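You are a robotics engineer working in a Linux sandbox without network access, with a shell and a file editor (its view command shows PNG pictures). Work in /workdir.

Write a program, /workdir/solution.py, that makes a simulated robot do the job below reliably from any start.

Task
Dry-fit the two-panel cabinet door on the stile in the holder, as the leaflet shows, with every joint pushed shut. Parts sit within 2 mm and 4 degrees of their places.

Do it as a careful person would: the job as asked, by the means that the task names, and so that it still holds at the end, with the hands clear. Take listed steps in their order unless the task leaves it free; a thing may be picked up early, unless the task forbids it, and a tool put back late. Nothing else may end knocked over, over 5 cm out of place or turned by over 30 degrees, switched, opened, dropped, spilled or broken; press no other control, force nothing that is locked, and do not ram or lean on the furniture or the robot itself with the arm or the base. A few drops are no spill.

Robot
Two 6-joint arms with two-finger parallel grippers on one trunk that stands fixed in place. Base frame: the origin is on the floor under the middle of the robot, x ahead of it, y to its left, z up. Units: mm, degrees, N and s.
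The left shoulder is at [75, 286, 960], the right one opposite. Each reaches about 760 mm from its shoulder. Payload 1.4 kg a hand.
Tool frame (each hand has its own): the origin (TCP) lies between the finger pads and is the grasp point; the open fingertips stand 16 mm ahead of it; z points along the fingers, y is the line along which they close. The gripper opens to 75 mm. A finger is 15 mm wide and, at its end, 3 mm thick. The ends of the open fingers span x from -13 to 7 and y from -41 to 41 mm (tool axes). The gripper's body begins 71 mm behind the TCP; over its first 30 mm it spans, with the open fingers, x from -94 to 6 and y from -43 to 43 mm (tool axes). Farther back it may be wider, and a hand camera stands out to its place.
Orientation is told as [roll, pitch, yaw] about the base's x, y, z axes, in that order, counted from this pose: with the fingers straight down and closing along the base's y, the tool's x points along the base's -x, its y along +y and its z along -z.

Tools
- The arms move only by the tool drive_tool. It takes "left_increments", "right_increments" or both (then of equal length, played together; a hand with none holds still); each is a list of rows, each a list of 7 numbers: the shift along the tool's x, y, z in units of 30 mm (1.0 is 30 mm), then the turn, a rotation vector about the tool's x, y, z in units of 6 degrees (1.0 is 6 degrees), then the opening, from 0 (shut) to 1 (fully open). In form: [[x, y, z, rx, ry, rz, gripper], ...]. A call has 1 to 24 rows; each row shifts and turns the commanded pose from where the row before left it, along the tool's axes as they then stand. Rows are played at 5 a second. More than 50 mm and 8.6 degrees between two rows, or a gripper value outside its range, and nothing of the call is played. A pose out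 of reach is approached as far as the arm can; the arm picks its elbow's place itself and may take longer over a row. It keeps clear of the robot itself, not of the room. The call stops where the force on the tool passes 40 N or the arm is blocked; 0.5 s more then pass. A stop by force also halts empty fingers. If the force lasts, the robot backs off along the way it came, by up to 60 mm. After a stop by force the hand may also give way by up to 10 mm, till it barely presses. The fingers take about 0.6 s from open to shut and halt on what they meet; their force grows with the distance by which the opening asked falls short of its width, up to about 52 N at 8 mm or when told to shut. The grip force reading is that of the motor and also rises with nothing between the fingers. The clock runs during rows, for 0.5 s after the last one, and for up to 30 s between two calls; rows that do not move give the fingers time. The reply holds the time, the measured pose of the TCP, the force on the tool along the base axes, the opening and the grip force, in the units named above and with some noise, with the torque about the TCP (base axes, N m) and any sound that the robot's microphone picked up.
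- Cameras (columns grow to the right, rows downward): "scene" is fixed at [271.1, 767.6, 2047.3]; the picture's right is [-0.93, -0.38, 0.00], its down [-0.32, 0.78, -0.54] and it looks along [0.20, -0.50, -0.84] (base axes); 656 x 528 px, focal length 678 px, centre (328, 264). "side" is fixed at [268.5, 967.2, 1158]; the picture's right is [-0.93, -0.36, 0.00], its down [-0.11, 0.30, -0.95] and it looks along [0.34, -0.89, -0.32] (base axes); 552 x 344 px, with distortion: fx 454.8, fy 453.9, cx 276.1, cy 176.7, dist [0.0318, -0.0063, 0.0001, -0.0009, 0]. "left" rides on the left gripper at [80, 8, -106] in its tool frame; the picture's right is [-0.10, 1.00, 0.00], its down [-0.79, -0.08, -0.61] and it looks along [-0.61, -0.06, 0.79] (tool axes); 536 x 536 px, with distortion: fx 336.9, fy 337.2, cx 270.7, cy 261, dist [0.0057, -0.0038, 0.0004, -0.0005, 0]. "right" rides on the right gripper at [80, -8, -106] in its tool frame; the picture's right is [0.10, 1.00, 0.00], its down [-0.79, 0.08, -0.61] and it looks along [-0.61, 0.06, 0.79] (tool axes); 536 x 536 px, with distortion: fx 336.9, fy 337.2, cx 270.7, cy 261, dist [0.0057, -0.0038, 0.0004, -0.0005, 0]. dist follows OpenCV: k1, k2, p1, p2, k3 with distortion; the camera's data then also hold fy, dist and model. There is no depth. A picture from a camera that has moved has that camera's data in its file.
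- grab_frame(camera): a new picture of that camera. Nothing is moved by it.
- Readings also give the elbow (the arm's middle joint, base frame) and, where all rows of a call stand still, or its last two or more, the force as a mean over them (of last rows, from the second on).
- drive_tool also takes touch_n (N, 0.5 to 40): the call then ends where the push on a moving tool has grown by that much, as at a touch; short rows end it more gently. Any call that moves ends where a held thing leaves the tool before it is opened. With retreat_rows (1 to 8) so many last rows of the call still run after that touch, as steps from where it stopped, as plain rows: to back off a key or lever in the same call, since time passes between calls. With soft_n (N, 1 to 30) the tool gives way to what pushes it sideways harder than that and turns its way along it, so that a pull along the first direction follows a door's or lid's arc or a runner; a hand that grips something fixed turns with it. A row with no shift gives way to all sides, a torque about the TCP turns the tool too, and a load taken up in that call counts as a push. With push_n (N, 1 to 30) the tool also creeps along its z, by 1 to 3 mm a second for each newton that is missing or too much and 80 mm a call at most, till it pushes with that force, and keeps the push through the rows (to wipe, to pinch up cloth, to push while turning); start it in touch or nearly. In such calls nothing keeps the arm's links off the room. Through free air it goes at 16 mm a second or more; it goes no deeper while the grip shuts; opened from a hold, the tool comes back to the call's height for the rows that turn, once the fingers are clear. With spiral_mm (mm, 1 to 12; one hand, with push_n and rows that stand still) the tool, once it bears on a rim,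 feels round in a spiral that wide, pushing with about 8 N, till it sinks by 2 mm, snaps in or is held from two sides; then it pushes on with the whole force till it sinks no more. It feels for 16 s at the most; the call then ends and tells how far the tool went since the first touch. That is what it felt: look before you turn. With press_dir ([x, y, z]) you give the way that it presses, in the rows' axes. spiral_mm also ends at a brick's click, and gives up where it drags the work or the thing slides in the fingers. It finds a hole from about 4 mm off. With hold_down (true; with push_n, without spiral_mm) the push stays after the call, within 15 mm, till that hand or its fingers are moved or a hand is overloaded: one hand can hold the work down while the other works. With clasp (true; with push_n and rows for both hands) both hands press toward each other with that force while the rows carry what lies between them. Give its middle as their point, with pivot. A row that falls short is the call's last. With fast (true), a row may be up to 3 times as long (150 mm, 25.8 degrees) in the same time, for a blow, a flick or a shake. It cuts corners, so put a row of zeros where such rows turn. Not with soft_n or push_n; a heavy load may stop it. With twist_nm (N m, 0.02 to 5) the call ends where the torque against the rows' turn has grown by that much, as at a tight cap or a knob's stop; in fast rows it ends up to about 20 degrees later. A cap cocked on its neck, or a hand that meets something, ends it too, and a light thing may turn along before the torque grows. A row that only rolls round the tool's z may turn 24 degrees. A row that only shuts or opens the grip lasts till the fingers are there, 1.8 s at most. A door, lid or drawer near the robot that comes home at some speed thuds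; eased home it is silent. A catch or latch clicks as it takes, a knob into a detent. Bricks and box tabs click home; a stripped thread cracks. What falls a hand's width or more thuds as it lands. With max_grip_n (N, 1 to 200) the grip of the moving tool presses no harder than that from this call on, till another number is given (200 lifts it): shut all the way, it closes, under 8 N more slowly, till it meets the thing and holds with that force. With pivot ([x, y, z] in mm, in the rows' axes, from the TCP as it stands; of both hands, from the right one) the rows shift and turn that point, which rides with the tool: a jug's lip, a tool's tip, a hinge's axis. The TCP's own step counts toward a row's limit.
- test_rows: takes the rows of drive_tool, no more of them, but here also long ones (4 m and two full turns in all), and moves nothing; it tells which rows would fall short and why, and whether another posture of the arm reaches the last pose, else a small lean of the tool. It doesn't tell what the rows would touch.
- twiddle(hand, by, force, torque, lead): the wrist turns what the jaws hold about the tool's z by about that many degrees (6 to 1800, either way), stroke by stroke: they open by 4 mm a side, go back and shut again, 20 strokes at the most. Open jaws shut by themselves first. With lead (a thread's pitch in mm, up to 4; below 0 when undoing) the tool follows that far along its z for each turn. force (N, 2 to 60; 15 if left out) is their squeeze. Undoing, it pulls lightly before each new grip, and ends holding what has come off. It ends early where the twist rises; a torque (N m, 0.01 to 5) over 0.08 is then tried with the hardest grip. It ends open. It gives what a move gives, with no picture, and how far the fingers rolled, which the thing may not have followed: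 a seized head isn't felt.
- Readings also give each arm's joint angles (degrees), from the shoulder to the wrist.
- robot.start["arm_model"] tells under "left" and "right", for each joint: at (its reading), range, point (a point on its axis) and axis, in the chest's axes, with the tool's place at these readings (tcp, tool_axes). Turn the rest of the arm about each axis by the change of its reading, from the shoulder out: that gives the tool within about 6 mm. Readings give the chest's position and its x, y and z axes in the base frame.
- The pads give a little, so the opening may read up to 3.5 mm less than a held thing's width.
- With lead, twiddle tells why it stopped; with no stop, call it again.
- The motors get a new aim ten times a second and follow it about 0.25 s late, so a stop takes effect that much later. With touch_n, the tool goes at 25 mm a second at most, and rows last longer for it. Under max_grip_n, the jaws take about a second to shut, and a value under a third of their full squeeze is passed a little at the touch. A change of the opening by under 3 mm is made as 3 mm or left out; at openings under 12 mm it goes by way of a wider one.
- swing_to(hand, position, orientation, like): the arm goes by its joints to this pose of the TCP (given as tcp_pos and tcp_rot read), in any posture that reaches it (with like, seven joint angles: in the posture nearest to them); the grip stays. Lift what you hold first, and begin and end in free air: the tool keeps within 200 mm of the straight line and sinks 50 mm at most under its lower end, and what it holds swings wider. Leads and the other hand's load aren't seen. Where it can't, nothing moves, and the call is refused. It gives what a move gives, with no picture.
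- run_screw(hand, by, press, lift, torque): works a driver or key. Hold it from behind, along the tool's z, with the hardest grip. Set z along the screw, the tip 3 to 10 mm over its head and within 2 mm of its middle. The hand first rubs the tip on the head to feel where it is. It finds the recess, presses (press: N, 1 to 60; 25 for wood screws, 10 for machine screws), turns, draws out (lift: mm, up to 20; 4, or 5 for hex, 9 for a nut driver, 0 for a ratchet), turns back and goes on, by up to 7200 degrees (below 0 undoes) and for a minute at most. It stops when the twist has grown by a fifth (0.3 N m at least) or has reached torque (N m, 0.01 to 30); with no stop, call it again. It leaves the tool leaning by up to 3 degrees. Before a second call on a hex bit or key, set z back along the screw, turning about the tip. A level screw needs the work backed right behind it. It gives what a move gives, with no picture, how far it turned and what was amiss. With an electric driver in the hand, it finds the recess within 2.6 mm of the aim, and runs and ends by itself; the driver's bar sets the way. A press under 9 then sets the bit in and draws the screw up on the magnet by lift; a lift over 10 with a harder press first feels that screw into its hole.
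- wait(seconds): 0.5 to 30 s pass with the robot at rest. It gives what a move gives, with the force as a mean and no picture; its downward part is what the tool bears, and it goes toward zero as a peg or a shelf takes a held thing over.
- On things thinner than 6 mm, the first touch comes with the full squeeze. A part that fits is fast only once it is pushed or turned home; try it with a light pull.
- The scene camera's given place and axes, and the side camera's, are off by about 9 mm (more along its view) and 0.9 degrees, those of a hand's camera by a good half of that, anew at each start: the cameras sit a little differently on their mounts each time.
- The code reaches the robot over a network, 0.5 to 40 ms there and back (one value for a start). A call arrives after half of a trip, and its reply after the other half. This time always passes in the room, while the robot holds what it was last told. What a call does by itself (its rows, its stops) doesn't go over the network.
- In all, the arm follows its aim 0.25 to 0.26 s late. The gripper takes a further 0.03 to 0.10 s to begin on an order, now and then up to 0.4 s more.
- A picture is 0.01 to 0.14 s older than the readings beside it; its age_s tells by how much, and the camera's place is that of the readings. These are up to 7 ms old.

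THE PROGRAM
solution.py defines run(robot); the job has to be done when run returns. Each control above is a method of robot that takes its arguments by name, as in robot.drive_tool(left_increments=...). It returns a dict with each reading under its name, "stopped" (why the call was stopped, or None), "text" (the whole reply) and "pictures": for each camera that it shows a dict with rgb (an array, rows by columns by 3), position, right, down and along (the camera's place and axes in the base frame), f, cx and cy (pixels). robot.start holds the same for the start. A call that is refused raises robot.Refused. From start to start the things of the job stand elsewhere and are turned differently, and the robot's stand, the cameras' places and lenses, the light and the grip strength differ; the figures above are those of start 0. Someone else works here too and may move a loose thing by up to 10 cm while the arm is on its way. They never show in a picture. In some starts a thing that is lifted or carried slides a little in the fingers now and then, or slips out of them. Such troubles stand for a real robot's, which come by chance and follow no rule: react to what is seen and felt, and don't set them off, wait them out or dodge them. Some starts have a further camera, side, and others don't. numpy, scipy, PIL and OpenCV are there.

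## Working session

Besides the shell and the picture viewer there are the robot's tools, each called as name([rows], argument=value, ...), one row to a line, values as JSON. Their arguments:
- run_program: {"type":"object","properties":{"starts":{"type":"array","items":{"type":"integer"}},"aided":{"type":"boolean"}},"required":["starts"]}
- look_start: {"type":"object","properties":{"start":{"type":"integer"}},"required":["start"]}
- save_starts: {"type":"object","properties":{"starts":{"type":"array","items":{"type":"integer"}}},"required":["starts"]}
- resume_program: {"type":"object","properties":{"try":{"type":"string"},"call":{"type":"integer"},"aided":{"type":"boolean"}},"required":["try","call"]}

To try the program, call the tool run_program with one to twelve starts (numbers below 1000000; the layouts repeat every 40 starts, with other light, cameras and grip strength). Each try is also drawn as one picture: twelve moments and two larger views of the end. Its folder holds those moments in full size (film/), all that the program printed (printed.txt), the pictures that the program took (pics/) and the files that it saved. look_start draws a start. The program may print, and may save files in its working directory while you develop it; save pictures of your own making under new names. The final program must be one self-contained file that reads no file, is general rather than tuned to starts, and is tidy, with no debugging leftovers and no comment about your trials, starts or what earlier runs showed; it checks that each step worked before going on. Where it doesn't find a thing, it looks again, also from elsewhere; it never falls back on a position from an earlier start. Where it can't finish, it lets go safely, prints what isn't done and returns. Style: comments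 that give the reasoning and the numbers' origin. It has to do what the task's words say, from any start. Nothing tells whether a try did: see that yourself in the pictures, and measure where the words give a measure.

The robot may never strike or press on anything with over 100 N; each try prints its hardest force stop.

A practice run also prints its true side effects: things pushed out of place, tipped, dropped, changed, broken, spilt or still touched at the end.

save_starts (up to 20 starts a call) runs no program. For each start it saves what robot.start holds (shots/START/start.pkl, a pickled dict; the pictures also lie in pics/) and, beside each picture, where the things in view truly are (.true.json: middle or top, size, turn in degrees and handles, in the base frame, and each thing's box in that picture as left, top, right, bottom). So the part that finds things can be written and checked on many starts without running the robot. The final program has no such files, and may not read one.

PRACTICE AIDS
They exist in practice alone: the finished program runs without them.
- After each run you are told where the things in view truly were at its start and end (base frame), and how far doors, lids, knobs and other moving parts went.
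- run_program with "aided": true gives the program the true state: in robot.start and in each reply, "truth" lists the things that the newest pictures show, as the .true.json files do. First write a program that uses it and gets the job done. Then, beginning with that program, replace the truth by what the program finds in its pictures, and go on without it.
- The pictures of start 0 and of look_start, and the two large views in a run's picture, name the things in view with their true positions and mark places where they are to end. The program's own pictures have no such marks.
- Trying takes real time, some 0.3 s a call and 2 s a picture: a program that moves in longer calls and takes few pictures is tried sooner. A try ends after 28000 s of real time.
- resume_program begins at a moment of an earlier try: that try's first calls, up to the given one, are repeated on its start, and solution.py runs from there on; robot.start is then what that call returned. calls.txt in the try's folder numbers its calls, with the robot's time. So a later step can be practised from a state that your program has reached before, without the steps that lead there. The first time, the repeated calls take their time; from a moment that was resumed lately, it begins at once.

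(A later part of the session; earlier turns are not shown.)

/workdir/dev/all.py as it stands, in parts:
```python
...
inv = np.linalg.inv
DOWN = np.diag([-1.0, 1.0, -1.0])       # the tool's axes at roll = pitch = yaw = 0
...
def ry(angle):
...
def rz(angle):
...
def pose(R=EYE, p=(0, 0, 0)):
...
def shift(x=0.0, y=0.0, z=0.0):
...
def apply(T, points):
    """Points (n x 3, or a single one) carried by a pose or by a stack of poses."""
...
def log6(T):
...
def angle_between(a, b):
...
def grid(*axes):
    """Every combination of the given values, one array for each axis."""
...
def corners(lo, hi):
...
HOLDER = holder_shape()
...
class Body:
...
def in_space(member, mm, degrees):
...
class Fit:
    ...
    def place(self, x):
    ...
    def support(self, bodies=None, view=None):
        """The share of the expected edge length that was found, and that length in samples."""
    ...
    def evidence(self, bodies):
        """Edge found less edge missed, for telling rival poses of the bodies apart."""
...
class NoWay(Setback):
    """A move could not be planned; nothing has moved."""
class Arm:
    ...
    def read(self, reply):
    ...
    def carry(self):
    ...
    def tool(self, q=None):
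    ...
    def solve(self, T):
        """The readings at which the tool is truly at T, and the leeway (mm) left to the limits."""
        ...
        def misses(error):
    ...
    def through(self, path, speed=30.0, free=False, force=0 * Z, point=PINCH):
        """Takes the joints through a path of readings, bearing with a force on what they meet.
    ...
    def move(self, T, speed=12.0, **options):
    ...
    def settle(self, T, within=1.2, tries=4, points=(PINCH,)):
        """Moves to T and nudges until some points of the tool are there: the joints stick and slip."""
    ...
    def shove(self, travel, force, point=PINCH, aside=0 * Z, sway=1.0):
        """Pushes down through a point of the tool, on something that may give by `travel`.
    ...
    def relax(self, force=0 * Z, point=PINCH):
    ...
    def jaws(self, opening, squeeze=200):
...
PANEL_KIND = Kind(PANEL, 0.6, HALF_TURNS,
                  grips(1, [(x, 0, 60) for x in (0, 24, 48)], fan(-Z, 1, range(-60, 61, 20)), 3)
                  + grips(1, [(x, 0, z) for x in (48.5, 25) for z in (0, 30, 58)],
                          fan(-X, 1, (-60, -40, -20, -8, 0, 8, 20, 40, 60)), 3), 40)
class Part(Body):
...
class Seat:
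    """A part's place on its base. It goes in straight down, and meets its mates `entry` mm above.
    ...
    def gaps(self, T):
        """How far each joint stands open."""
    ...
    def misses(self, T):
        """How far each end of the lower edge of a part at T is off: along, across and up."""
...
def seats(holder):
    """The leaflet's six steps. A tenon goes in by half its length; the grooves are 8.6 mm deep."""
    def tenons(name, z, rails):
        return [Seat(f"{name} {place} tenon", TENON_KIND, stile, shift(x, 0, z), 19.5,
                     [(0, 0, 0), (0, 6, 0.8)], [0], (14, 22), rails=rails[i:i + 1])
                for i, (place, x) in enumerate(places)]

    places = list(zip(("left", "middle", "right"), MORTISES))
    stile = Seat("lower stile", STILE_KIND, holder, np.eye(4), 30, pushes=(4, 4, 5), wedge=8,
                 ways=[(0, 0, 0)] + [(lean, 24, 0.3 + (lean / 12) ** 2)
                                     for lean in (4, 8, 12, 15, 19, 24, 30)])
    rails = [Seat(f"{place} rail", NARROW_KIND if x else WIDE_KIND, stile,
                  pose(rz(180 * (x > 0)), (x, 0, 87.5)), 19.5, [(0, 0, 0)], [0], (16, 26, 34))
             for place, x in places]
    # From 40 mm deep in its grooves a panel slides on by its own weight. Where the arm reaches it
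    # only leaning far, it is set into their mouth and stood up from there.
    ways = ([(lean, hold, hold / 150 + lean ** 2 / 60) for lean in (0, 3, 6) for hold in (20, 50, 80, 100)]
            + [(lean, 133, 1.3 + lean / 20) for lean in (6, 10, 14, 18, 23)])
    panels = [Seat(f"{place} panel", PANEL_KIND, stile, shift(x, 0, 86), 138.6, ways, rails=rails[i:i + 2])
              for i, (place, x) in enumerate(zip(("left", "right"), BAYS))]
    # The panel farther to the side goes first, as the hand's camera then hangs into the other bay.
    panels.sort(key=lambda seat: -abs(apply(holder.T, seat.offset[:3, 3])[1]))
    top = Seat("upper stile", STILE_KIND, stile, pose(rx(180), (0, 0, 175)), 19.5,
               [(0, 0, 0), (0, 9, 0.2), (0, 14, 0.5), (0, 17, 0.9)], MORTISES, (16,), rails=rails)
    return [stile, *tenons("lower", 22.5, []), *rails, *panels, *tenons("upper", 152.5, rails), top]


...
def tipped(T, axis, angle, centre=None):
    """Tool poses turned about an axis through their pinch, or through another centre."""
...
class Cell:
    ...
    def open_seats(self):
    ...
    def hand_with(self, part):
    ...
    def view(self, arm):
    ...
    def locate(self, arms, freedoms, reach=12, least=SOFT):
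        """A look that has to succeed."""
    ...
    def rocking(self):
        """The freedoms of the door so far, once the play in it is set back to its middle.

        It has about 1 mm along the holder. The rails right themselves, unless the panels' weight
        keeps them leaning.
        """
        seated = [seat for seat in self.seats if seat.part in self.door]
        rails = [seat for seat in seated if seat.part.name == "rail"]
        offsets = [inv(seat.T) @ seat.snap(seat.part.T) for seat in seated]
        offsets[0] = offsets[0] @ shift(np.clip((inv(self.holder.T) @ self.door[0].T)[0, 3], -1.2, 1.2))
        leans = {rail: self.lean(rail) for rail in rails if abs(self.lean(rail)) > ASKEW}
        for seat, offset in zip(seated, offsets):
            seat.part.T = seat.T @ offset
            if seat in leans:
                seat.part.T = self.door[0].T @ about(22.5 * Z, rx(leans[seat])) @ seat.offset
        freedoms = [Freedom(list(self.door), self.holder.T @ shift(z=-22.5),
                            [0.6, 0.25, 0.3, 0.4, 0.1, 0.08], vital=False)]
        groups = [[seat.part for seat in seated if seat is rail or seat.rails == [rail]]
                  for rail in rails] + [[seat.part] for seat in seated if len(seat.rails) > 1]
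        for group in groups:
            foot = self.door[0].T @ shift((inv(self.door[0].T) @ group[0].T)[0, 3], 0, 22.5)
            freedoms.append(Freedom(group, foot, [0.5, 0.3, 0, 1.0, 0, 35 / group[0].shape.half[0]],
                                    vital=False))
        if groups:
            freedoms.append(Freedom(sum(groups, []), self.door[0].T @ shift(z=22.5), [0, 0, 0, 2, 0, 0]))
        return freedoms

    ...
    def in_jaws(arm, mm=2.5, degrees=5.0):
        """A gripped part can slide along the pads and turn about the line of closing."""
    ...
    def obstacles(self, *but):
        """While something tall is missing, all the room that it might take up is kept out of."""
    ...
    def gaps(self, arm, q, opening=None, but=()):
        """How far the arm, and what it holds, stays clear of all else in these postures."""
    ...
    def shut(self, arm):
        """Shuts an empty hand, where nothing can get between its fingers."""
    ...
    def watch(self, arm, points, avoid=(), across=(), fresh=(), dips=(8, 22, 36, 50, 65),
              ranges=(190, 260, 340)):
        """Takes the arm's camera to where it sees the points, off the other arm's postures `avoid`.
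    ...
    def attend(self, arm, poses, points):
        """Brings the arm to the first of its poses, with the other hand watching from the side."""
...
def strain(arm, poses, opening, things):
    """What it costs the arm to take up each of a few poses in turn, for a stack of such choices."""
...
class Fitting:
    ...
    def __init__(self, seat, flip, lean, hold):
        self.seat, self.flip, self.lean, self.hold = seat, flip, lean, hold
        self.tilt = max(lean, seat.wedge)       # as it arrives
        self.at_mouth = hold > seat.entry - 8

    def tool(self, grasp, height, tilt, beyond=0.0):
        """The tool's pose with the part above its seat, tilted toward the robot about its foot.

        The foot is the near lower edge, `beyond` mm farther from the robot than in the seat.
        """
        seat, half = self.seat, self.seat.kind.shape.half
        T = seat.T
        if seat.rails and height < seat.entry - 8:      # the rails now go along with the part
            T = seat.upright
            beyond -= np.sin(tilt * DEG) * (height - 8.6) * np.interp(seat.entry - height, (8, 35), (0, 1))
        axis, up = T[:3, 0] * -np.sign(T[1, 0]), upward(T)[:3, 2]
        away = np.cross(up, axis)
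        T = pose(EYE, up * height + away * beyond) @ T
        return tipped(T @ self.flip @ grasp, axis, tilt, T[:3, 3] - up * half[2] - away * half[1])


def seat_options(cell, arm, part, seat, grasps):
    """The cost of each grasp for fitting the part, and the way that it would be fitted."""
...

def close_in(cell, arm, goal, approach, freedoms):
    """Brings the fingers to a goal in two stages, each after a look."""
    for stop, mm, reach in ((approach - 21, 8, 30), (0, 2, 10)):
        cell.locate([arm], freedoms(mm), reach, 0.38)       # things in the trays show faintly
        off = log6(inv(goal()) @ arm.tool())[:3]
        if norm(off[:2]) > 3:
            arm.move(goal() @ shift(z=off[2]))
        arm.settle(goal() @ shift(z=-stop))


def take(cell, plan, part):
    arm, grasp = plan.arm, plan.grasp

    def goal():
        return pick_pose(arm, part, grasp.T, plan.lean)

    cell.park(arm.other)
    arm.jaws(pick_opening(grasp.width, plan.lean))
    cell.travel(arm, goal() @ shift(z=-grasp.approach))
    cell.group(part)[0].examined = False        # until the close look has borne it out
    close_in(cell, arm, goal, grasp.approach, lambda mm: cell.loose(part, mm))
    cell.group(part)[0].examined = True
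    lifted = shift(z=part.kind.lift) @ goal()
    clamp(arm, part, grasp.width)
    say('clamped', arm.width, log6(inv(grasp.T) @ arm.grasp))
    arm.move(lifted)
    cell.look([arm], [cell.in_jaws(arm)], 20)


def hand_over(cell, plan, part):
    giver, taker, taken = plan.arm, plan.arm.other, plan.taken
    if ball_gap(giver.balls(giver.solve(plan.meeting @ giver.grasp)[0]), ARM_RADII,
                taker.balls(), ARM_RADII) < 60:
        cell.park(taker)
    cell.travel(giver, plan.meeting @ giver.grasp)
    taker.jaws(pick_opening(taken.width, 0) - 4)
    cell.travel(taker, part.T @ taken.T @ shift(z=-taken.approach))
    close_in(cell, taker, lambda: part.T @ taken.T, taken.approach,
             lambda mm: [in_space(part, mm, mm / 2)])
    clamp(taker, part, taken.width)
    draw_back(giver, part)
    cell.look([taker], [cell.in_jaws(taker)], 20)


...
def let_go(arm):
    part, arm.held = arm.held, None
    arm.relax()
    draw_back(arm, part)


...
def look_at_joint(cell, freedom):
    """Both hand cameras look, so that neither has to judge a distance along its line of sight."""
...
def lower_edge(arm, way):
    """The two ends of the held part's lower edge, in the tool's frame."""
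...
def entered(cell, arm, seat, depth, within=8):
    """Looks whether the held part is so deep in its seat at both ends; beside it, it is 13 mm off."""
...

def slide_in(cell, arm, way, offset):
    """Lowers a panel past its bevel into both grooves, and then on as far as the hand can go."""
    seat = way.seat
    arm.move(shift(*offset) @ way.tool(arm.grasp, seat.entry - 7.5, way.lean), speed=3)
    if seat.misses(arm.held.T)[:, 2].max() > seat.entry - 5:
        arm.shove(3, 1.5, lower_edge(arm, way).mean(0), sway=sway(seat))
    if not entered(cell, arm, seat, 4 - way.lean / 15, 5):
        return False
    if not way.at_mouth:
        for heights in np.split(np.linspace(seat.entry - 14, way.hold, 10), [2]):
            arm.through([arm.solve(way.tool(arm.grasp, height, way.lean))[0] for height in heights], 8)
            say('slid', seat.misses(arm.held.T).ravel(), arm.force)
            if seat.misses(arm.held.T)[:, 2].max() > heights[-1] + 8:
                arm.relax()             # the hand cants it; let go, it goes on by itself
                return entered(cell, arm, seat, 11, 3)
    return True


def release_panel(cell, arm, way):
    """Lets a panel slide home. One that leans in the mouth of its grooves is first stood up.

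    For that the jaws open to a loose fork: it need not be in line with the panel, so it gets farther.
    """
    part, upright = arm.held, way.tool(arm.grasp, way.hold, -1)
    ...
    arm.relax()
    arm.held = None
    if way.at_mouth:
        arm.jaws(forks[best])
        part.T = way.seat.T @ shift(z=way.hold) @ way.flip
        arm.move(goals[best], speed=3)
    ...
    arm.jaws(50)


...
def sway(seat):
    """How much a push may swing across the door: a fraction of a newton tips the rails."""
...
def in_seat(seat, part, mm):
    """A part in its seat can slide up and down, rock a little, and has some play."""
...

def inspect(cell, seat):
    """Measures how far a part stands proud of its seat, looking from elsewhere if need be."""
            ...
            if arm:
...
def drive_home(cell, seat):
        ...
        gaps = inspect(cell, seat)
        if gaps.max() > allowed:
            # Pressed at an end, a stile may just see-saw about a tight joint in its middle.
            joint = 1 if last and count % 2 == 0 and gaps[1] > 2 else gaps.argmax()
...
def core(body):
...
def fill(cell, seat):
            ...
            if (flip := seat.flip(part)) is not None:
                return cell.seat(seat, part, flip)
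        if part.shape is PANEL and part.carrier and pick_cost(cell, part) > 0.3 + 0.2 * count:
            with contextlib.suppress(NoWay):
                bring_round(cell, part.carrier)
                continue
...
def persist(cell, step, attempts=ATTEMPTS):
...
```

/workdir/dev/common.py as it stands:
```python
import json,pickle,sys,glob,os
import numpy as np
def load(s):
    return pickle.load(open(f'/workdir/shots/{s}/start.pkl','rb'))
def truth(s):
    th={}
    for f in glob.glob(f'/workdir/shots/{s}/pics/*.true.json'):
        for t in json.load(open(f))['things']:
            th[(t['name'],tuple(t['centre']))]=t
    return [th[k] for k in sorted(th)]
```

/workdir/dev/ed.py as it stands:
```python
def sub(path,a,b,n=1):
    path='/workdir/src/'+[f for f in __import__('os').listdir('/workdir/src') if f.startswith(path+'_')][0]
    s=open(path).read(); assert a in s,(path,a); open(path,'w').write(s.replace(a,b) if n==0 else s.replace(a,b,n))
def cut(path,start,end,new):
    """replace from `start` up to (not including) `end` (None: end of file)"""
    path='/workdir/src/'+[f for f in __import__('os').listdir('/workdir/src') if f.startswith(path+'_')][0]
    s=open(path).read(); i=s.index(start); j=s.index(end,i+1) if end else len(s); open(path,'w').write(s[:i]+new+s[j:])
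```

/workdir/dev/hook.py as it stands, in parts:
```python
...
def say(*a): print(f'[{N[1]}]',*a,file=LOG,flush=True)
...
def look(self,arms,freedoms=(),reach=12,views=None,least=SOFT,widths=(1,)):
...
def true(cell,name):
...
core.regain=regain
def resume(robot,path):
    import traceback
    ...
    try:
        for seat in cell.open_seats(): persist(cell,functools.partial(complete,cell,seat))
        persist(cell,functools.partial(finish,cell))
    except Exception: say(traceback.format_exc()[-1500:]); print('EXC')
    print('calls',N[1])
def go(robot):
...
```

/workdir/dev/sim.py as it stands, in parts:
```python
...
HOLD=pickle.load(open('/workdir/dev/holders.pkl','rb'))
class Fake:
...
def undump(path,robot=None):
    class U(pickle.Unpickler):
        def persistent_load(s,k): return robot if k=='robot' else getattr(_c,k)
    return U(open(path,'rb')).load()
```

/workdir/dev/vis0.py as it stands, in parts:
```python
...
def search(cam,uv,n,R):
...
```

View /workdir/dev/m.png

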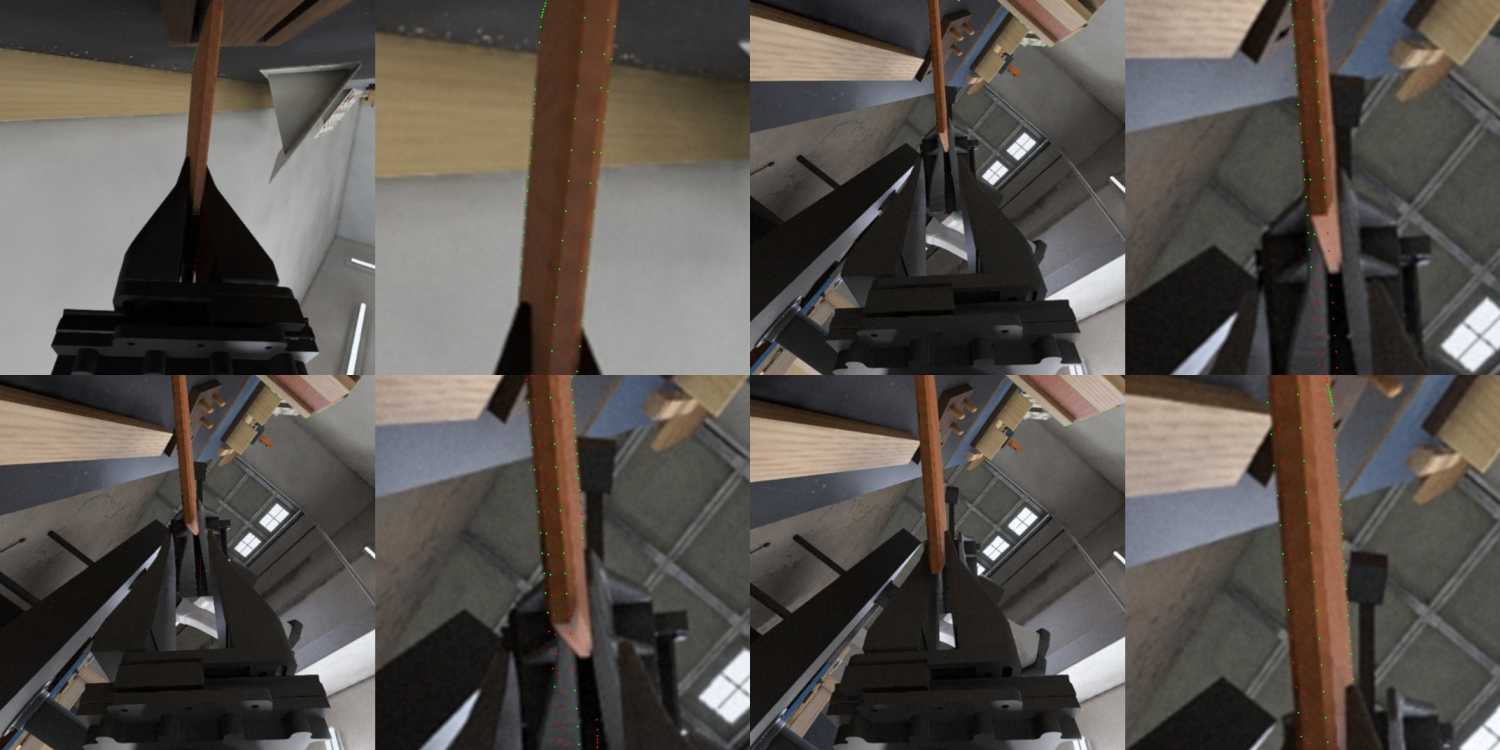

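```bash
cd /workdir; PYTHONPATH=dev python3 - <<'E'
from ed import *
cut('f',"    # From 40 mm deep in its grooves","    panels = [Seat(","""    # Once in its grooves a panel slides on by its own weight. A leaning one would bind in them, so
    # where the arm reaches no other way, it is only set into their mouth and stood up from there.
    ways = ([(0, hold, hold / 150) for hold in (20, 50, 80, 100)]
            + [(lean, 133, 1.0 + lean / 20) for lean in (0, 3, 6, 10, 14, 18, 23)])
""")
sub('h',"""        self.at_mouth = hold > seat.entry - 8
""","")
cut('h',"        T = seat.T\n        if seat.rails and height","        axis, up =","""        # Deep in its seat, the part takes the rails along.
        T = seat.upright if seat.rails and height < seat.entry - 8 else seat.T
""")
cut('j',"def slide_in(","def release_panel",'''def slide_in(cell, arm, way, offset):
    """Lowers a panel past its bevel into both grooves, and then on as far as the hand can go."""
    seat = way.seat
    arm.move(shift(*offset) @ way.tool(arm.grasp, seat.entry - 7.5, way.lean), speed=3)
    if seat.misses(arm.held.T)[:, 2].max() > seat.entry - 5:
        arm.shove(3, 1.5, lower_edge(arm, way).mean(0), sway=sway(seat))
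    if not entered(cell, arm, seat, 4 - way.lean / 15, 5):
        return False
    stages = np.split(np.linspace(seat.entry - 14, way.hold, 10), [2, 4])
    for heights in stages if way.hold < seat.entry - 14 else ():
        arm.through([arm.solve(way.tool(arm.grasp, height, 0))[0] for height in heights], 8)
        say('slid', seat.misses(arm.held.T).ravel(), arm.force)
        height = seat.misses(arm.held.T)[:, 2].max()
        if height > heights[-1] + 8:    # the hand cants it; let go, it goes on by itself
            way.hold = min(height, seat.entry - 7.5)
            arm.move(way.tool(arm.grasp, way.hold, 0), speed=3)
            return entered(cell, arm, seat, 4, 5)
    return True


''')
sub('j',"    if way.at_mouth:\n","    if way.hold > way.seat.entry - 20:\n")
sub('j',"def inspect(cell, seat):",'''def rub_loose(cell, seat):
    """Frees a panel that hangs askew, with a corner on the ledge at the end of the stile's groove.

    Pressing would only wedge it. The fingertips bear on its face, low down, and draw it sideways.
    """
    ends = seat.misses(seat.part.T)[:, 2]
    along, across = seat.T[:3, 0] * np.sign(ends[0] - ends[1]), seat.T[:3, 1] * np.sign(seat.T[0, 1])
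    spot = seat.T[:3, 3] - 36 * Z - 3 * across
    heading, dip, roll = grid(range(-30, 31, 10), (5, 15, 25, 35), range(-90, 91, 45))
    R = rz(heading) @ ry(dip - 90) @ DOWN @ rz(roll)
    hands = pose(R, spot - 16 * R[..., 2])
    costs = [strain(arm, np.array([hands @ shift(z=-45), shift(*8 * (along - across)) @ hands]), 0,
                    cell.obstacles()) + angle_between(R[..., 2], across) / 90 for arm in cell.arms]
    if np.isinf(np.min(costs)):
        raise NoWay("no hand reaches the panel's face")
    arm, hand = np.unravel_index(np.argmin(costs), np.shape(costs))
    arm, hand = cell.arms[arm], hands[hand]
    cell.shut(arm)
    cell.attend(arm, [hand @ shift(z=-45), hand], spot + corners((-20, -50, 0), (-5, 50, 90)))
    look_at_joint(cell, in_seat(seat, seat.part, 2.5))
    arm.settle(hand @ shift(z=-6))
    for way, force in ((0, 3 * across), (10, 4 * across + 3 * along), (10, 0 * across)):
        arm.move(shift(*way * along) @ hand, speed=2, force=force, point=16 * Z)
        say('rub', arm.name, log6(inv(hand) @ arm.tool()), arm.force, true(cell, 'door panel'))
    arm.move(arm.tool() @ shift(z=-45))


def inspect(cell, seat):''')
sub('j',"""        if gaps.max() > allowed:
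""","""        if seat.kind is PANEL_KIND and np.ptp(seat.misses(seat.part.T)[:, 2]) > 4:
            rub_loose(cell, seat)
        elif gaps.max() > allowed:
""")
E
cat dev/core.py | head -40; cat dev/stub.py
python3 - <<'E'
s=open('/workdir/dev/hook.py').read()
s=s.replace("def resume(robot,path):","core.true=true\ndef resume(robot,path,prepare=None,only=99):")
s=s.replace("""    try:
        for seat in cell.open_seats(): persist(cell,functools.partial(complete,cell,seat))
        persist""","""    try:
        todo=cell.open_seats()[:only]
        if prepare: prepare(cell)
        for seat in todo: persist(cell,functools.partial(complete,cell,seat))
        if only==99: persist""")
open('/workdir/dev/hook.py','w').write(s)
E
cat > solution.py <<'E'
import sys; sys.path.insert(0,'/workdir/dev')
from hook import *
def run(robot):
    def prep(cell):
        s=cell.open_seats()[0]; s.part.jammed=False; cell.door.append(s.part)
    resume(robot,'/workdir/runs/032_start59/setback1094.pkl',prep)
E
```

```text
import glob,sys,pickle,json,time,os
_src=''.join(open(f).read() for f in sorted(glob.glob('/workdir/src/[a-z]_*.py')))
exec(compile(_src,'/workdir/dev/all.py','exec')); open('/workdir/dev/all.py','w').write(_src)
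from common import load,truth
np.set_printoptions(precision=1,suppress=True,linewidth=170)
def draw(v,bodies,scene=None,k=1,im=None,col=(0,255,0)):
    if im is None: im=cv2.resize(v.rgb[:,:,::-1],None,fx=k,fy=k,interpolation=cv2.INTER_CUBIC)
    for b in bodies:
        e=Edges(v,b,bodies if scene is None else scene)
        for u in e.uv: cv2.circle(im,(int((u[0]+.5)*k),int((u[1]+.5)*k)),1 if k>1 else 0,col,-1)
    return im
def mosaic(ims,n,path='/workdir/dev/m.png'):
    h=max(i.shape[0] for i in ims); w=max(i.shape[1] for i in ims)
    ims=[np.pad(i,((0,h-i.shape[0]),(0,w-i.shape[1]),(0,0))) for i in ims]
    while len(ims)%n: ims.append(np.zeros_like(ims[0]))
    cv2.imwrite(path,np.vstack([np.hstack(ims[i:i+n]) for i in range(0,len(ims),n)]))
def truth_bodies(tr):
    B=[]
    for t in tr:
        sh={'door stile':STILE,'narrow rail':NARROW_RAIL,'wide rail':WIDE_RAIL,'door panel':PANEL,'tenon block':BLOCK,'panel stand':STAND,'beech tenon':TENON}.get(t['name'])
        if sh is None: continue
        c=list(t['centre'])
        if sh is STILE and t['tilt']==0: c[2]+=.5
        B.append(Body(t['name'],sh,pose(rz(t['yaw'])@rx(90 if t['tilt']==90 else 0),c)))
    return B
import os; os.environ['OMP_NUM_THREADS']='1'
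import sys; sys.path.insert(0,'/workdir/dev')
from hook import go
def run(robot): go(robot)
```

resume_program(try="032_start59", call=1094, aided=true)

```text
start 59: the program ran to its end; ended at 2058 s after 286 calls; force stops 0; side effects: none; picture: runs/034_start59/film.png
truly, at the start (base frame, mm): door stile middle [417.0, 56.0, 750.0], turned -78.0 degrees; narrow rail middle [502.0, 299.0, 750.0], turned -77.0 degrees; wide rail middle [493.0, 385.0, 750.0], turned -92.0 degrees; narrow rail middle [570.0, 482.0, 750.0], turned -104.0 degrees; beech tenon middle [458.0, -284.0, 765.0], turned -89.0 degrees; beech tenon middle [459.0, -350.0, 765.0], turned -89.0 degrees; beech tenon middle [508.0, -283.0, 765.0], turned -89.0 degrees; beech tenon middle [509.0, -349.0, 765.0], turned -89.0 degrees; beech tenon middle [558.0, -283.0, 765.0], turned -89.0 degrees; beech tenon middle [559.0, -349.0, 765.0], turned -89.0 degrees; door panel middle [698.0, -300.0, 818.0], turned -112.0 degrees; door panel middle [750.0, -321.0, 818.0], turned -112.0 degrees; door stile middle [651.0, 71.0, 774.0], turned 36.0 degrees; tenon block middle [508.0, -316.0, 749.0], turned -89.0 degrees
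truly, at the end (base frame, mm): door stile middle [417.0, 56.0, 750.0], turned -78.0 degrees; narrow rail middle [597.0, 198.0, 862.0], turned -90.0 degrees; wide rail middle [597.0, 40.0, 862.0], turned -91.0 degrees; narrow rail middle [597.0, -118.0, 862.0], turned 89.0 degrees; beech tenon middle [597.0, 198.0, 796.0], turned 90.0 degrees; beech tenon middle [597.0, 40.0, 797.0], turned -91.0 degrees; beech tenon middle [597.0, -118.0, 797.0], turned -90.0 degrees; beech tenon middle [597.0, 198.0, 927.0], turned 90.0 degrees; beech tenon middle [597.0, 41.0, 927.0], turned -90.0 degrees; beech tenon middle [597.0, -119.0, 927.0], turned -90.0 degrees; door panel middle [597.0, 123.0, 861.0], turned -90.0 degrees; door panel middle [597.0, -40.0, 861.0], turned -90.0 degrees; door stile middle [597.0, 40.0, 774.0], turned -90.0 degrees
setback: no grasp gets the stile into its seat
setback: no grasp gets the stile into its seat
setback: no grasp gets the stile into its seat
setback: no grasp gets the stile into its seat
setback: no grasp gets the stile into its seat
setback: no grasp gets the stile into its seat
setback: no grasp gets the stile into its seat
setback: no grasp gets the stile into its seat
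EXC
calls 286
```

```bash
cd /workdir; ls runs | tail -4; W=260 ./ev 59 | grep -v 'still\|groove' | head -40
```

```text
032_start59
032_start69
032_start77
034_start59
[2] ===== right panel
[4] seated right panel [0.8 0.8 1.7 0.5 -0.9 9.7] [0.3 -0.2]
[12] rub left [1.2 2.3 2.1 -0.2 0. -0.2] [0.7 -3.9 -4.] [([601.0, 124.0, 863.0], -90.0, 3), ([602.0, -40.0, 866.0], -90.0, 5)]
[13] rub left [22.1 -1.1 2.9 -0. 1.9 0.1] [-3. -1.3 -0.7] [([602.0, 123.0, 862.0], -90.0, 4), ([603.0, -39.0, 863.0], -90.0, 5)]
[14] rub left [11.5 -1.8 -0.4 0.3 0.4 0.1] [3.9 -3.8 -4.8] [([600.0, 122.0, 861.0], -90.0, 2), ([601.0, -41.0, 861.0], -90.0, 3)]
[17] seated right panel [0.1 -1.1 1.1 0.1 0.5 1.5] [-0.7 -0.5]
[17] true 1.316005505053134 [([597.0, -41.0, 861.0], -90.0, 0)]
[17] ===== upper left tenon
[23] plan 2.8 right [-4.9 0. 20.9 175.7 -0. 39.] 0.0 None
[39] plan 2.7 right [-4.2 0.1 19.5 -175.7 -0. -38.5] 0.0 None
[54] plan 1.5 left [0. -8. -12.9 -60.3 -60.2 -74.6] 0.0 (0, 6)
[74] down [0.4 0.7 17.8 0.4 0.7 17.7] [0.2 1.4 1.3]
[78] entered [0.1 0.7 14.3 0.1 0.9 14.3] [-1.8 -0.2 0.8] [-0.1]
[80] push 14 [1.5 0.8 10.6 1.5 1.2 10.7] [-2. -0.1 -1.2] give 10.4
[82] seen [0.3 0.5 10.2 0.3 0.5 10.3] [-0.2 -0. 0.2 0.1 -0.3 0.] [-0.1]
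[84] push 22 [1.1 -0.2 4. 1.1 -0. 3.9] [-0.9 0.4 1.2] give 10.2
[86] seen [0.2 0.5 4.2 0.2 0.8 4.1] [0.1 0. -0. 0.1 -0.4 0.] [0.3]
[91] seated upper left tenon [0.1 -0.1 3.9 0.1 -0.1 3.8] [-0.4]
[105] press left 0 18 give 5.9 pitch 90 sunk 2.6 [-0. -0. 1.4 -0. -0. 1.4] [1.3 -1.4 -0.2] [-0.2]
[109] press left 0 27 give 5.9 pitch 90 sunk 1.3 [0. -0. 0. 0. 0. 0.] [1.5 -0.1 -0.3] [-0.1]
[112] seated upper left tenon [0.1 0.1 -0.1 0.1 -0. -0.3] [-0.2]
[112] true -0.19311573661479997 [([597.0, 197.0, 927.0], 91.0, 178)]
[112] ===== upper middle tenon
[118] plan 2.3 right [0. -3.2 19.4 -116.4 116.4 20.5] 0.0 None
[132] plan 2.4 right [0. -1.3 18.3 -118.1 118. 17.9] 0.0 None
[153] plan 0.8 left [-0. 6.3 -12. 66.8 -66.7 70.8] 0.0 (0, 0)
[167] down [1.3 0.4 15.3 1.3 0.4 15.2] [-1.9 1. 0.3]
[169] entered [0.3 0.7 15.6 0.3 0.7 15.6] [-1.9 1. 0.3] [-0.4]
[171] push 14 [0. 0.5 1.8 0. 0.6 1.6] [0.1 -0.1 1.9] give 10.0
[173] seen [-0.5 1.3 2.6 -0.5 1.3 2.4] [0.5 0. -0.6 -0. 0.1 0.1] [-0.8]
[175] push 22 [0.5 1. 0.1 0.5 1.2 -0.1] [-1.6 2.3 1.9] give 9.9
[177] seen [-0.7 -0. 0.2 -0.7 0.1 0.] [0.4 0. -0. -0.1 -0.6 0.1] [-0.9]
[182] seated upper middle tenon [-0.1 0. -0.4 -0.1 0. -0.2] [-0.5]
[182] true -0.2783136349052544 [([597.0, 40.0, 927.0], -91.0, 180)]
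[182] ===== upper right tenon
[188] plan 1.6 right [0. -6.7 17.2 -100.8 100.8 41.8] 0.0 (0, 6)
[203] plan 2.0 right [0.2 -7. 17.5 -103.8 103.8 38.1] 0.0 (0, 6)
[225] down [-0.6 -1. 16. -0.6 -1. 16.] [1.3 -0.3 -0.1]
[229] entered [0.2 1.1 12.8 0.1 0.8 12.7] [-7.5 -3.2 -2.] [0.5]
[231] push 14 [-0.5 2.6 9.6 -0.5 2.3 9.4] [-2. -1.4 1.2] give 7.1
```

```bash
cd /workdir; python3 - <<'E'
s=open('/workdir/dev/sim.py').read()
s=s.replace("    return U(open(path,'rb')).load()","""    cell=U(open(path,'rb')).load()
    for a,b in zip(cell.seats,seats(cell.holder) if cell.holder else ()): a.ways=b.ways
    for k,v in vars(Cell(Fake(0))).items(): vars(cell).setdefault(k,v)
    return cell""")
open('/workdir/dev/sim.py','w').write(s)
E
cd dev; cat > t25.py <<'E'
from sim import *
import core
core.say=lambda *a:0
def full(hx,hy,upto):
    cell=Cell(Fake(0)); cell.holder=Body('holder',HOLDER,pose(rz(-90),(hx,hy,774.5))); cell.seats=seats(cell.holder); cell.bodies=[cell.holder]
    for s in cell.seats[:upto]:
        p=Part(s.name.split()[-1],s.kind,s.T); s.part=p; cell.door.append(p); cell.bodies.append(p)
        if s.kind is PANEL_KIND: p.T=shift(z=1.3)@p.T
    return cell
if __name__=='__main__':
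  print(sorted({(h[0],h[1]) for h in (HOLD.values() if isinstance(HOLD,dict) else HOLD)}))
  for hx in (497,547,597,647):
    for hy in (0,40,90,130):
        out=[]
        for k in (7,8,9,10,11,12):
            cell=full(hx,hy,k); s=cell.seats[k]; p=Part('x',s.kind,shift(z=2000))
            r=[seat_options(cell,a,p,s,s.kind.grasps) for a in cell.arms]
            c,w=min(((c.min(),w[c.argmin()]) for c,w in r),key=lambda t:t[0])
            out.append('%.1f%s'%(c,(w.lean,w.hold) if w else ''))
        print(hx,hy,*out)
E
python3 t25.py
```

```text
Traceback (most recent call last):
  File "/workdir/dev/t25.py", line 11, in <module>
    print(sorted({(h[0],h[1]) for h in (HOLD.values() if isinstance(HOLD,dict) else HOLD)}))
                  ^^^^^^^^^^^
TypeError: unhashable type: 'numpy.ndarray'
```

```bash
cd /workdir/dev; python3 - <<'E'
from sim import *
print(type(HOLD), list(HOLD.items())[:2] if isinstance(HOLD,dict) else HOLD[:2])
E
sed -i '/print(sorted/d' t25.py; python3 t25.py
```

```text
<class 'dict'> [(0, (array([[  -0.9,   -0.3,    0.2,  274.2],
       [  -0.4,    0.8,   -0.5,  775.4],
       [   0. ,   -0.5,   -0.8, 2048. ],
       [   0. ,    0. ,    0. ,    1. ]]), array([645.9, -60.4, -90.1]))), (1, (array([[  -0.6,   -0.6,    0.5, -176.3],
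       [  -0.8,    0.5,   -0.4,  642.7],
       [  -0. ,   -0.6,   -0.8, 2009.7],
       [   0. ,    0. ,    0. ,    1. ]]), array([596.4, -10.5, -90.1])))]
497 0 0.2(0, 20) 0.4(0, 50) 1.0(0, 0) 0.7(0, 0) 1.0(0, 0) 0.6(0, 0)
497 40 0.1(0, 20) 0.4(0, 20) 1.4(0, 6) 0.7(0, 0) 0.7(0, 0) 0.6(0, 0)
497 90 0.1(0, 20) 0.2(0, 20) 1.4(0, 6) 0.6(0, 0) 0.7(0, 0) 0.7(0, 0)
497 130 0.3(0, 20) 0.1(0, 20) 1.4(0, 6) 0.6(0, 0) 0.7(0, 0) 0.7(0, 0)
547 0 0.4(0, 20) 1.1(0, 100) 1.5(0, 6) 0.7(0, 0) 1.5(0, 6) 1.9(0, 17)
547 40 0.4(0, 20) 0.9(0, 80) 1.5(0, 6) 0.7(0, 0) 1.4(0, 0) 1.8(0, 17)
547 90 0.4(0, 50) 0.8(0, 80) 1.5(0, 6) 0.7(0, 0) 1.0(0, 0) 1.8(0, 17)
547 130 0.4(0, 50) 0.7(0, 20) 1.5(0, 6) 0.7(0, 0) 1.5(0, 6) 1.8(0, 17)
597 0 1.0(0, 50) 1.7(0, 133) 1.5(0, 6) 0.8(0, 0) 1.5(0, 6) 1.9(0, 17)
597 40 0.7(0, 50) 1.9(14, 133) 1.5(0, 6) 0.7(0, 0) 1.5(0, 6) 1.9(0, 17)
597 90 1.5(0, 100) 1.6(0, 50) 1.5(0, 6) 0.7(0, 0) 1.5(0, 6) 1.8(0, 17)
597 130 2.0(18, 133) 1.2(0, 50) 1.5(0, 6) 0.7(0, 0) 1.5(0, 6) 1.9(0, 17)
647 0 2.3(23, 133) 2.3(23, 133) 1.6(0, 6) 0.8(0, 0) 1.6(0, 6) 1.9(0, 17)
647 40 2.4(23, 133) 2.6(18, 133) 1.6(0, 6) 0.8(0, 0) 1.6(0, 6) 1.9(0, 17)
647 90 2.9(23, 133) 2.7(23, 133) 1.6(0, 6) 0.8(0, 0) 1.6(0, 6) 1.9(0, 17)
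647 130 inf 2.5(18, 133) 1.6(0, 6) 0.8(0, 0) 1.6(0, 6) 1.9(0, 17)
```

```bash
cd /workdir/dev; python3 - <<'E'
from t25 import *
seen={}
for n in range(40):
    h=HOLD[n][1]; seen.setdefault((round((h[0]-497)/50)*50+497, round(h[1]/10)*10),[]).append(n)
for (hx,hy),ns in sorted(seen.items()):
    out=[]
    if hx>=597:
      for k in (0,7,8):
            cell=full(hx,hy,k); s=cell.seats[k]; p=Part('x',s.kind,shift(z=2000))
            r=[seat_options(cell,a,p,s,s.kind.grasps) for a in cell.arms]
            c,w=min(((c.min(),w[c.argmin()]) for c,w in r),key=lambda t:t[0])
            out.append('%.1f%s'%(c,(w.lean,w.hold) if w else ''))
    print(hx,hy,ns,*out)
E
```

```text
497 -110 [18, 22]
497 -90 [23]
497 -60 [3]
497 -10 [16]
547 -110 [2, 26, 30]
547 -60 [8, 20, 28, 29, 31, 33]
547 -10 [12, 39]
547 40 [9, 34]
547 90 [4, 13, 27]
597 -110 [32, 36] 0.9(8, 24) 1.8(14, 133) 1.5(0, 50)
597 -60 [5, 15] 1.1(8, 24) 0.9(0, 100) 1.8(14, 133)
597 -10 [1] 1.1(8, 24) 1.0(0, 50) 1.8(10, 133)
597 40 [7, 19, 21, 24, 25] 1.2(8, 24) 0.7(0, 50) 1.9(14, 133)
597 90 [10, 11] 1.0(8, 24) 1.5(0, 100) 1.6(0, 50)
647 -60 [0] 3.3(15, 24) 2.4(23, 133) 2.7(23, 133)
647 -10 [35] 3.1(15, 24) 2.4(23, 133) 2.3(23, 133)
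647 40 [38] 3.2(15, 24) 2.4(23, 133) 2.6(18, 133)
647 90 [6, 14, 17, 37] 3.2(19, 24) 2.9(23, 133) 2.7(23, 133)
```

```bash
cd /workdir; python3 - <<'E'
import re,glob,collections,numpy as np
S=collections.defaultdict(list)
for f in glob.glob('runs/03[0-4]_*/trace.txt')+glob.glob('runs/02[5-9]_*/trace.txt'):
    mode=None;k=0
    for l in open(f):
        if '] plan ' in l: mode='ho' if l.strip().endswith('None') else 'fit'; k=0
        if 'clamped' in l: mode='took'; k=0
        if '=====' in l: mode=None
        m=re.search(r"look L\d+ \['(\w+)'\] (\w+) sup \S+ \| (\w+) ([\d.]+)/(\d+)",l)
        if m and m[3] not in('block','stand'):
            if mode=='took' and k==0: S['took',m[3]].append(float(m[4]))
            elif mode=='ho' and prev=='took' : S['ho%d'%min(k,2),m[3]].append(float(m[4]))
            k+=1
        if '] plan ' in l: prev=last
        if 'clamped' in l: last='took'
        if '=====' in l: last=None
for k,v in sorted(S.items()): print(k,len(v),np.sort(v)[:7],np.median(v))
E
```

```text
('ho0', 'panel') 7 [0.46 0.71 0.76 0.8  0.81 0.82 0.84] 0.8
('ho0', 'rail') 20 [0.79 0.91 0.93 0.95 0.95 0.96 0.96] 0.96
('ho0', 'stile') 3 [0.93 0.93 0.93] 0.93
('ho0', 'tenon') 20 [0.59 0.7  0.74 0.75 0.77 0.78 0.81] 0.855
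('ho1', 'panel') 7 [0.42 0.71 0.77 0.81 0.82 0.83 0.85] 0.81
('ho1', 'rail') 20 [0.83 0.89 0.89 0.89 0.9  0.92 0.92] 0.95
('ho1', 'stile') 3 [0.9  0.94 0.95] 0.94
('ho1', 'tenon') 20 [0.75 0.75 0.77 0.78 0.79 0.81 0.86] 0.875
('ho2', 'panel') 7 [0.55 0.74 0.77 0.81 0.86 0.87 0.89] 0.81
('ho2', 'rail') 20 [0.83 0.84 0.85 0.86 0.87 0.87 0.87] 0.905
('ho2', 'stile') 3 [0.8  0.88 0.95] 0.88
('ho2', 'tenon') 20 [0.68 0.76 0.81 0.87 0.87 0.9  0.9 ] 0.92
('took', 'panel') 35 [0.6  0.66 0.72 0.74 0.74 0.74 0.76] 0.81
('took', 'rail') 60 [0.82 0.83 0.85 0.86 0.88 0.89 0.89] 0.97
('took', 'stile') 22 [0.84 0.84 0.84 0.86 0.86 0.88 0.88] 0.9
('took', 'tenon') 85 [0.65 0.68 0.73 0.73 0.74 0.76 0.77] 0.89
```

```bash
cd /workdir; PYTHONPATH=dev python3 - <<'E'
from ed import *
sub('f',"(0, 3, 6, 10, 14, 18, 23)]","(0, 3, 6, 10, 14, 18, 23, 28)]")
sub('i','''def close_in(cell, arm, goal, approach, freedoms):
    """Brings the fingers to a goal in two stages, each after a look."""
    for stop, mm, reach in ((approach - 21, 8, 30), (0, 2, 10)):
        cell.locate([arm], freedoms(mm), reach, 0.38)       # things in the trays show faintly
''','''def glance(cell, arm):
    """The hand's own camera mostly tells well enough how a part lies in its jaws."""
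    fit = cell.look([arm], [cell.in_jaws(arm)], 20)
    arm.held.examined = fit.support([arm.held])[0] > GOOD


def check_grip(cell, arm):
    """The other hand looks at a held part from the side, as it may have slid far in the jaws."""
    part, results = arm.held, []
    with contextlib.suppress(NoWay):
        arm.move(shift(z=40 * (cell.gaps(arm, arm.q) < 40)) @ arm.tool())
    with contextlib.suppress(NoWay):
        cell.watch(arm.other, apply(part.T, part.shape.vertices), across=arm.tool()[:3, ::2].T,
                   ranges=(260, 340, 420))
    views, grasp = [cell.view(hand) for hand in cell.arms], arm.grasp
    for x, z, angle in zip(*grid(*[(0, -30, 30)] * 3)):
        arm.grasp = tipped(grasp, grasp[:3, 1], angle) @ shift(x, 0, z)
        if (np.abs(apply(arm.grasp, PINCH)) < part.shape.half + 10).all():
            fit = Fit(views, [part], cell.bodies, [cell.in_jaws(arm, 12, 12)]
                      + [in_space(view, 1.5, 0.4) for view in views], 45)
            results.append((fit.evidence([part]), inv(part.T) @ arm.tool()))
            good = fit.support()[0] > GOOD + 0.1
            fit.place(0 * fit.x)
            if good:
                break
    arm.grasp = max(results, key=lambda result: result[0], default=(0, grasp))[1]
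    say('check grip', np.array([e for e, _ in results]), log6(inv(grasp) @ arm.grasp))
    part.examined = cell.look(cell.arms, [cell.in_jaws(arm)], 12, views).found
    if not part.examined:
        arm.grasp = grasp
        arm.carry()


def close_in(cell, arm, goal, approach, freedoms, least=0.38):
    """Brings the fingers to a goal in two stages, each after a look; trays show only faintly."""
    for stop, mm, reach in ((approach - 21, 8, 30), (0, 2, 10)):
        cell.locate([arm], freedoms(mm), reach, least)
''')
sub('i',"""    arm.move(lifted)
    cell.look([arm], [cell.in_jaws(arm)], 20)""","""    arm.move(lifted)
    glance(cell, arm)""")
sub('i',"lambda mm: [in_space(part, mm, mm / 2)])","lambda mm: [in_space(part, mm, mm / 2)], 0.56)")
sub('i',"    cell.look([taker], [cell.in_jaws(taker)], 20)","    glance(cell, taker)")
sub('i',"""    part, arm.held = arm.held, None
    arm.relax()""","""    part, arm.held = arm.held, None
    part.examined = False
    arm.relax()""")
sub('l',"""                return cell.seat(seat, part, flip)
""","""                return cell.seat(seat, part, flip)
        elif not part.examined:
            check_grip(cell, cell.hand_with(part))
""")
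sub('l',"""            arm.held = None
    for arm in sorted""","""            arm.held = None
        elif arm.held:
            arm.held.examined = False
    for arm in sorted""")
E
cat > solution.py <<'E'
import sys; sys.path.insert(0,'/workdir/dev')
from hook import *
def run(robot):
    def prep(cell):
        cell.left.held.examined=False
    resume(robot,'/workdir/runs/032_start42/setback0610.pkl',prep)
E
```

```text
(no output)
```

resume_program(try="032_start42", call=610, aided=true)

```text
start 42: the program ran to its end; ended at 1578 s after 318 calls; force stops 0; side effects: none; picture: runs/035_start42/film.png
truly, at the start (base frame, mm): door stile middle [373.0, -102.0, 750.0], turned -91.0 degrees; narrow rail middle [433.0, 140.0, 750.0], turned -105.0 degrees; wide rail middle [431.0, 231.0, 750.0], turned -96.0 degrees; narrow rail middle [396.0, 347.0, 750.0], turned -108.0 degrees; beech tenon middle [366.0, -373.0, 765.0], turned -70.0 degrees; beech tenon middle [388.0, -435.0, 765.0], turned -70.0 degrees; beech tenon middle [413.0, -356.0, 765.0], turned -70.0 degrees; beech tenon middle [435.0, -418.0, 765.0], turned -70.0 degrees; beech tenon middle [460.0, -339.0, 765.0], turned -70.0 degrees; beech tenon middle [482.0, -402.0, 765.0], turned -70.0 degrees; door panel middle [652.0, -315.0, 818.0], turned -111.0 degrees; door panel middle [704.0, -334.0, 818.0], turned -111.0 degrees; door stile middle [617.0, -134.0, 773.0], turned -160.0 degrees; tenon block middle [424.0, -387.0, 749.0], turned -70.0 degrees
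truly, at the end (base frame, mm): door stile middle [547.0, -111.0, 949.0], turned -90.0 degrees; narrow rail middle [546.0, -268.0, 862.0], turned 90.0 degrees; wide rail middle [546.0, -110.0, 862.0], turned -90.0 degrees; narrow rail middle [546.0, 47.0, 862.0], turned -90.0 degrees; beech tenon middle [547.0, 47.0, 797.0], turned -90.0 degrees; beech tenon middle [547.0, -110.0, 797.0], turned -91.0 degrees; beech tenon middle [547.0, -267.0, 797.0], turned -90.0 degrees; beech tenon middle [546.0, -111.0, 926.0], turned -90.0 degrees; door panel middle [547.0, -192.0, 861.0], turned -90.0 degrees; door panel middle [547.0, -29.0, 861.0], turned -90.0 degrees; door stile middle [547.0, -110.0, 774.0], turned -90.0 degrees; leaflet middle [804.0, 291.0, 873.0], turned -108.0 degrees; tenon block middle [423.0, -387.0, 749.0], turned -70.0 degrees; panel stand middle [656.0, -329.0, 753.0], turned -133.0 degrees
calls 318
```

```bash
cd /workdir; W=200 ./ev 42 | grep -v 'still\|groove\|push \|seen\|down ' | head -60; cp dev/stub.py solution.py
```

```text
[2] ===== left panel
[6] check grip [34.5 -33.7 22.2 -36. -41.1 -36.7 19.4 -42.9 -0.8 115.] [-60.9 0.1 -6.9 0.2 16.8 0.2]
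[6] plan 1.8 left [-22.7 -0. 64.3 0.5 125.4 -0.3] 0.0 (14, 133)
[19] entered [-1. 1.5 132. -1. 1.2 132.1] [2.8 -0.6 1.] [0.4 -0.1]
[22] drive_tool ['heard: thud']
[23] stood up 15 24.397459621556134 [0.6 1.4 -2.6 -0.1 0.2 0.1]
[26] followed [-32.5 24.4 24.2 -17. 4.3 6.8 4.7 -32.2 -34.7 -37.9 -45. -52.6 -51.4 -46.5 -47.4 -52.6 -46.8 -50.3 -36.] [-0. -0.1 1.7 -0. -0. 1.4]
[28] seated left panel [-0.1 -0. 1.7 -0.1 -0.1 1.3] [0.3 -0.3]
[28] true 1.501161840043025 [([547.0, -30.0, 861.0], -90.0, 0)]
[28] ===== upper left tenon
[35] plan 2.2 right [0. -7.5 16.3 -96.2 96.2 46.9] 0.0 (0, 6)
[48] plan 2.1 right [-0.1 -7.5 15.3 -96. 96.2 47.3] 0.0 (0, 6)
[72] entered [-0.3 -0.3 15.9 -0.3 -0.3 15.9] [-9.5 -8.4 -4.2] [0.4]
[85] seated upper left tenon [0.3 -0. 0.4 0.3 0. 0.2] [-0.1]
[85] true 0.2610143209352387 [([547.0, 45.0, 927.0], -91.0, 0)]
[85] ===== upper middle tenon
[92] plan 0.7 right [0. -6.7 17.2 -100.8 100.8 41.8] 0.0 (0, 0)
[106] plan 0.7 right [-0. -5. 17.3 -100.3 100.4 42.5] 0.0 (0, 0)
[125] entered [1.1 -0.9 11.9 1.1 -0.9 12.1] [-0.3 1. -0.1] [-0.1]
[134] seated upper middle tenon [0.2 -0. -0.3 0.2 0. -0.6] [-0.1]
[134] true -0.4488591607318355 [([546.0, -112.0, 927.0], -91.0, 0)]
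[134] ===== upper right tenon
[141] plan 1.5 right [0. -5.4 18.3 -107.3 107.3 33.8] 0.0 (0, 6)
[156] plan 1.5 right [0.1 -5.2 18.1 -109. 108.9 31.5] 0.0 (0, 6)
[171] entered [0.7 0.2 11.4 0.7 0.3 11.4] [0.1 0.2 0.6] [-0.]
[180] seated upper right tenon [0.1 -0. 0.5 0.1 0. 0.3] [0.2]
[180] true 0.38511396612343063 [([547.0, -268.0, 927.0], -89.0, 1)]
[180] ===== upper stile
[186] plan 2.3 right [32. 11. -0. 90. 0. 0.] 0.0 (0, 17)
[198] plan 1.5 right [32.6 11.3 0. 90. -0.2 -0.1] 0.0 (0, 14)
[217] entered [0.8 -1. 9.4 0.8 0. 12.4] [0.2 0.9 -1.3] [-0.3 -0.4 -0.1]
[222] seated upper stile [0.4 -1.5 7.7 0.4 1.4 8.6] [0.1 0.1 1.]
[238] press right 0.0 18 give 6.2 pitch 36 sunk 1.1 [0.3 -0.4 1. 0.1 -0.1 10.5] [1.9 1.8 2.2] [-2. -2.1 -1.5]
[239] righted 6.95414082539105
[243] press right 0.0 27 give 6.6 pitch 36 sunk 0.3 [0.3 -0.5 0.4 0.2 -0.1 10.8] [9. 4.5 1.8] [-1. -0.9 -0.3]
[246] seated upper stile [0.2 0.7 -0.1 0. -0.3 11.5] [-0.2 -0.3 -0.1]
[260] press right 157.5 18 give 4.9 pitch 30 sunk 6.2 [-0.2 0. 11.9 -0.3 0.2 0.4] [0.1 1.7 2.] [-2.6 -1.7 -1.9]
[261] righted 5.32013050403998
[264] seated upper stile [1.3 -2.7 4.5 1.3 0.4 6.5] [-2.9 -0.6 -0.5]
[280] press right 0.0 18 give 6.2 pitch 36 sunk 0.0 [0. -0.4 5.7 0. -0.3 6.7] [1.7 0.6 2.2] [-2.3 -3. -2.5]
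[281] righted 9.88790892643965
[285] press right 0.0 27 give 6.4 pitch 36 sunk 0.0 [-0. -0.3 6.8 -0. -0.3 6.3] [6.7 0.3 2.] [-0.3 -0.9 -1.8]
[286] righted 4.641140953428476
[287] drive_tool ['stopped in row 9 (right hand): the arm was blocked (hand on something outside); the commanded pose is now the measured one']
[290] press right 0.0 35 give 6.4 pitch 36 sunk 7.6 [0. -0. 6.2 0. -0. 6.5] [17.2 -2.3 -5.] [2.6 2.1 2.2]
[291] righted -7.192352595380271
[294] seated upper stile [0. -0.3 7.1 0. -0.9 6.1] [5.6 4.7 3.7]
[311] press left -157.5 18 give 5.7 pitch 36 sunk 0.3 [0. 0. 0. 0. 0. 0.] [-0.3 0.1 2.1] [-0. -0.2 -0.1]
[314] seated upper stile [0.1 -0.2 -0.1 0.1 -0.4 0.7] [-0.2 -0.3 -0.2]
[314] true 0.6043362334152365 [([547.0, -111.0, 949.0], -90.0, 180)]
[314] ===== upper stile
[316] seated upper stile [0.1 -0.1 -0.2 0.1 -0.4 0.7] [-0.2 -0.3 -0.2]
[316] true 0.620665976486277 [([547.0, -111.0, 949.0], -90.0, 180)]
[318] seated upper stile [0.1 -0.2 -0.2 0. -0.4 0.8] [-0.2 -0.3 -0.2]
```

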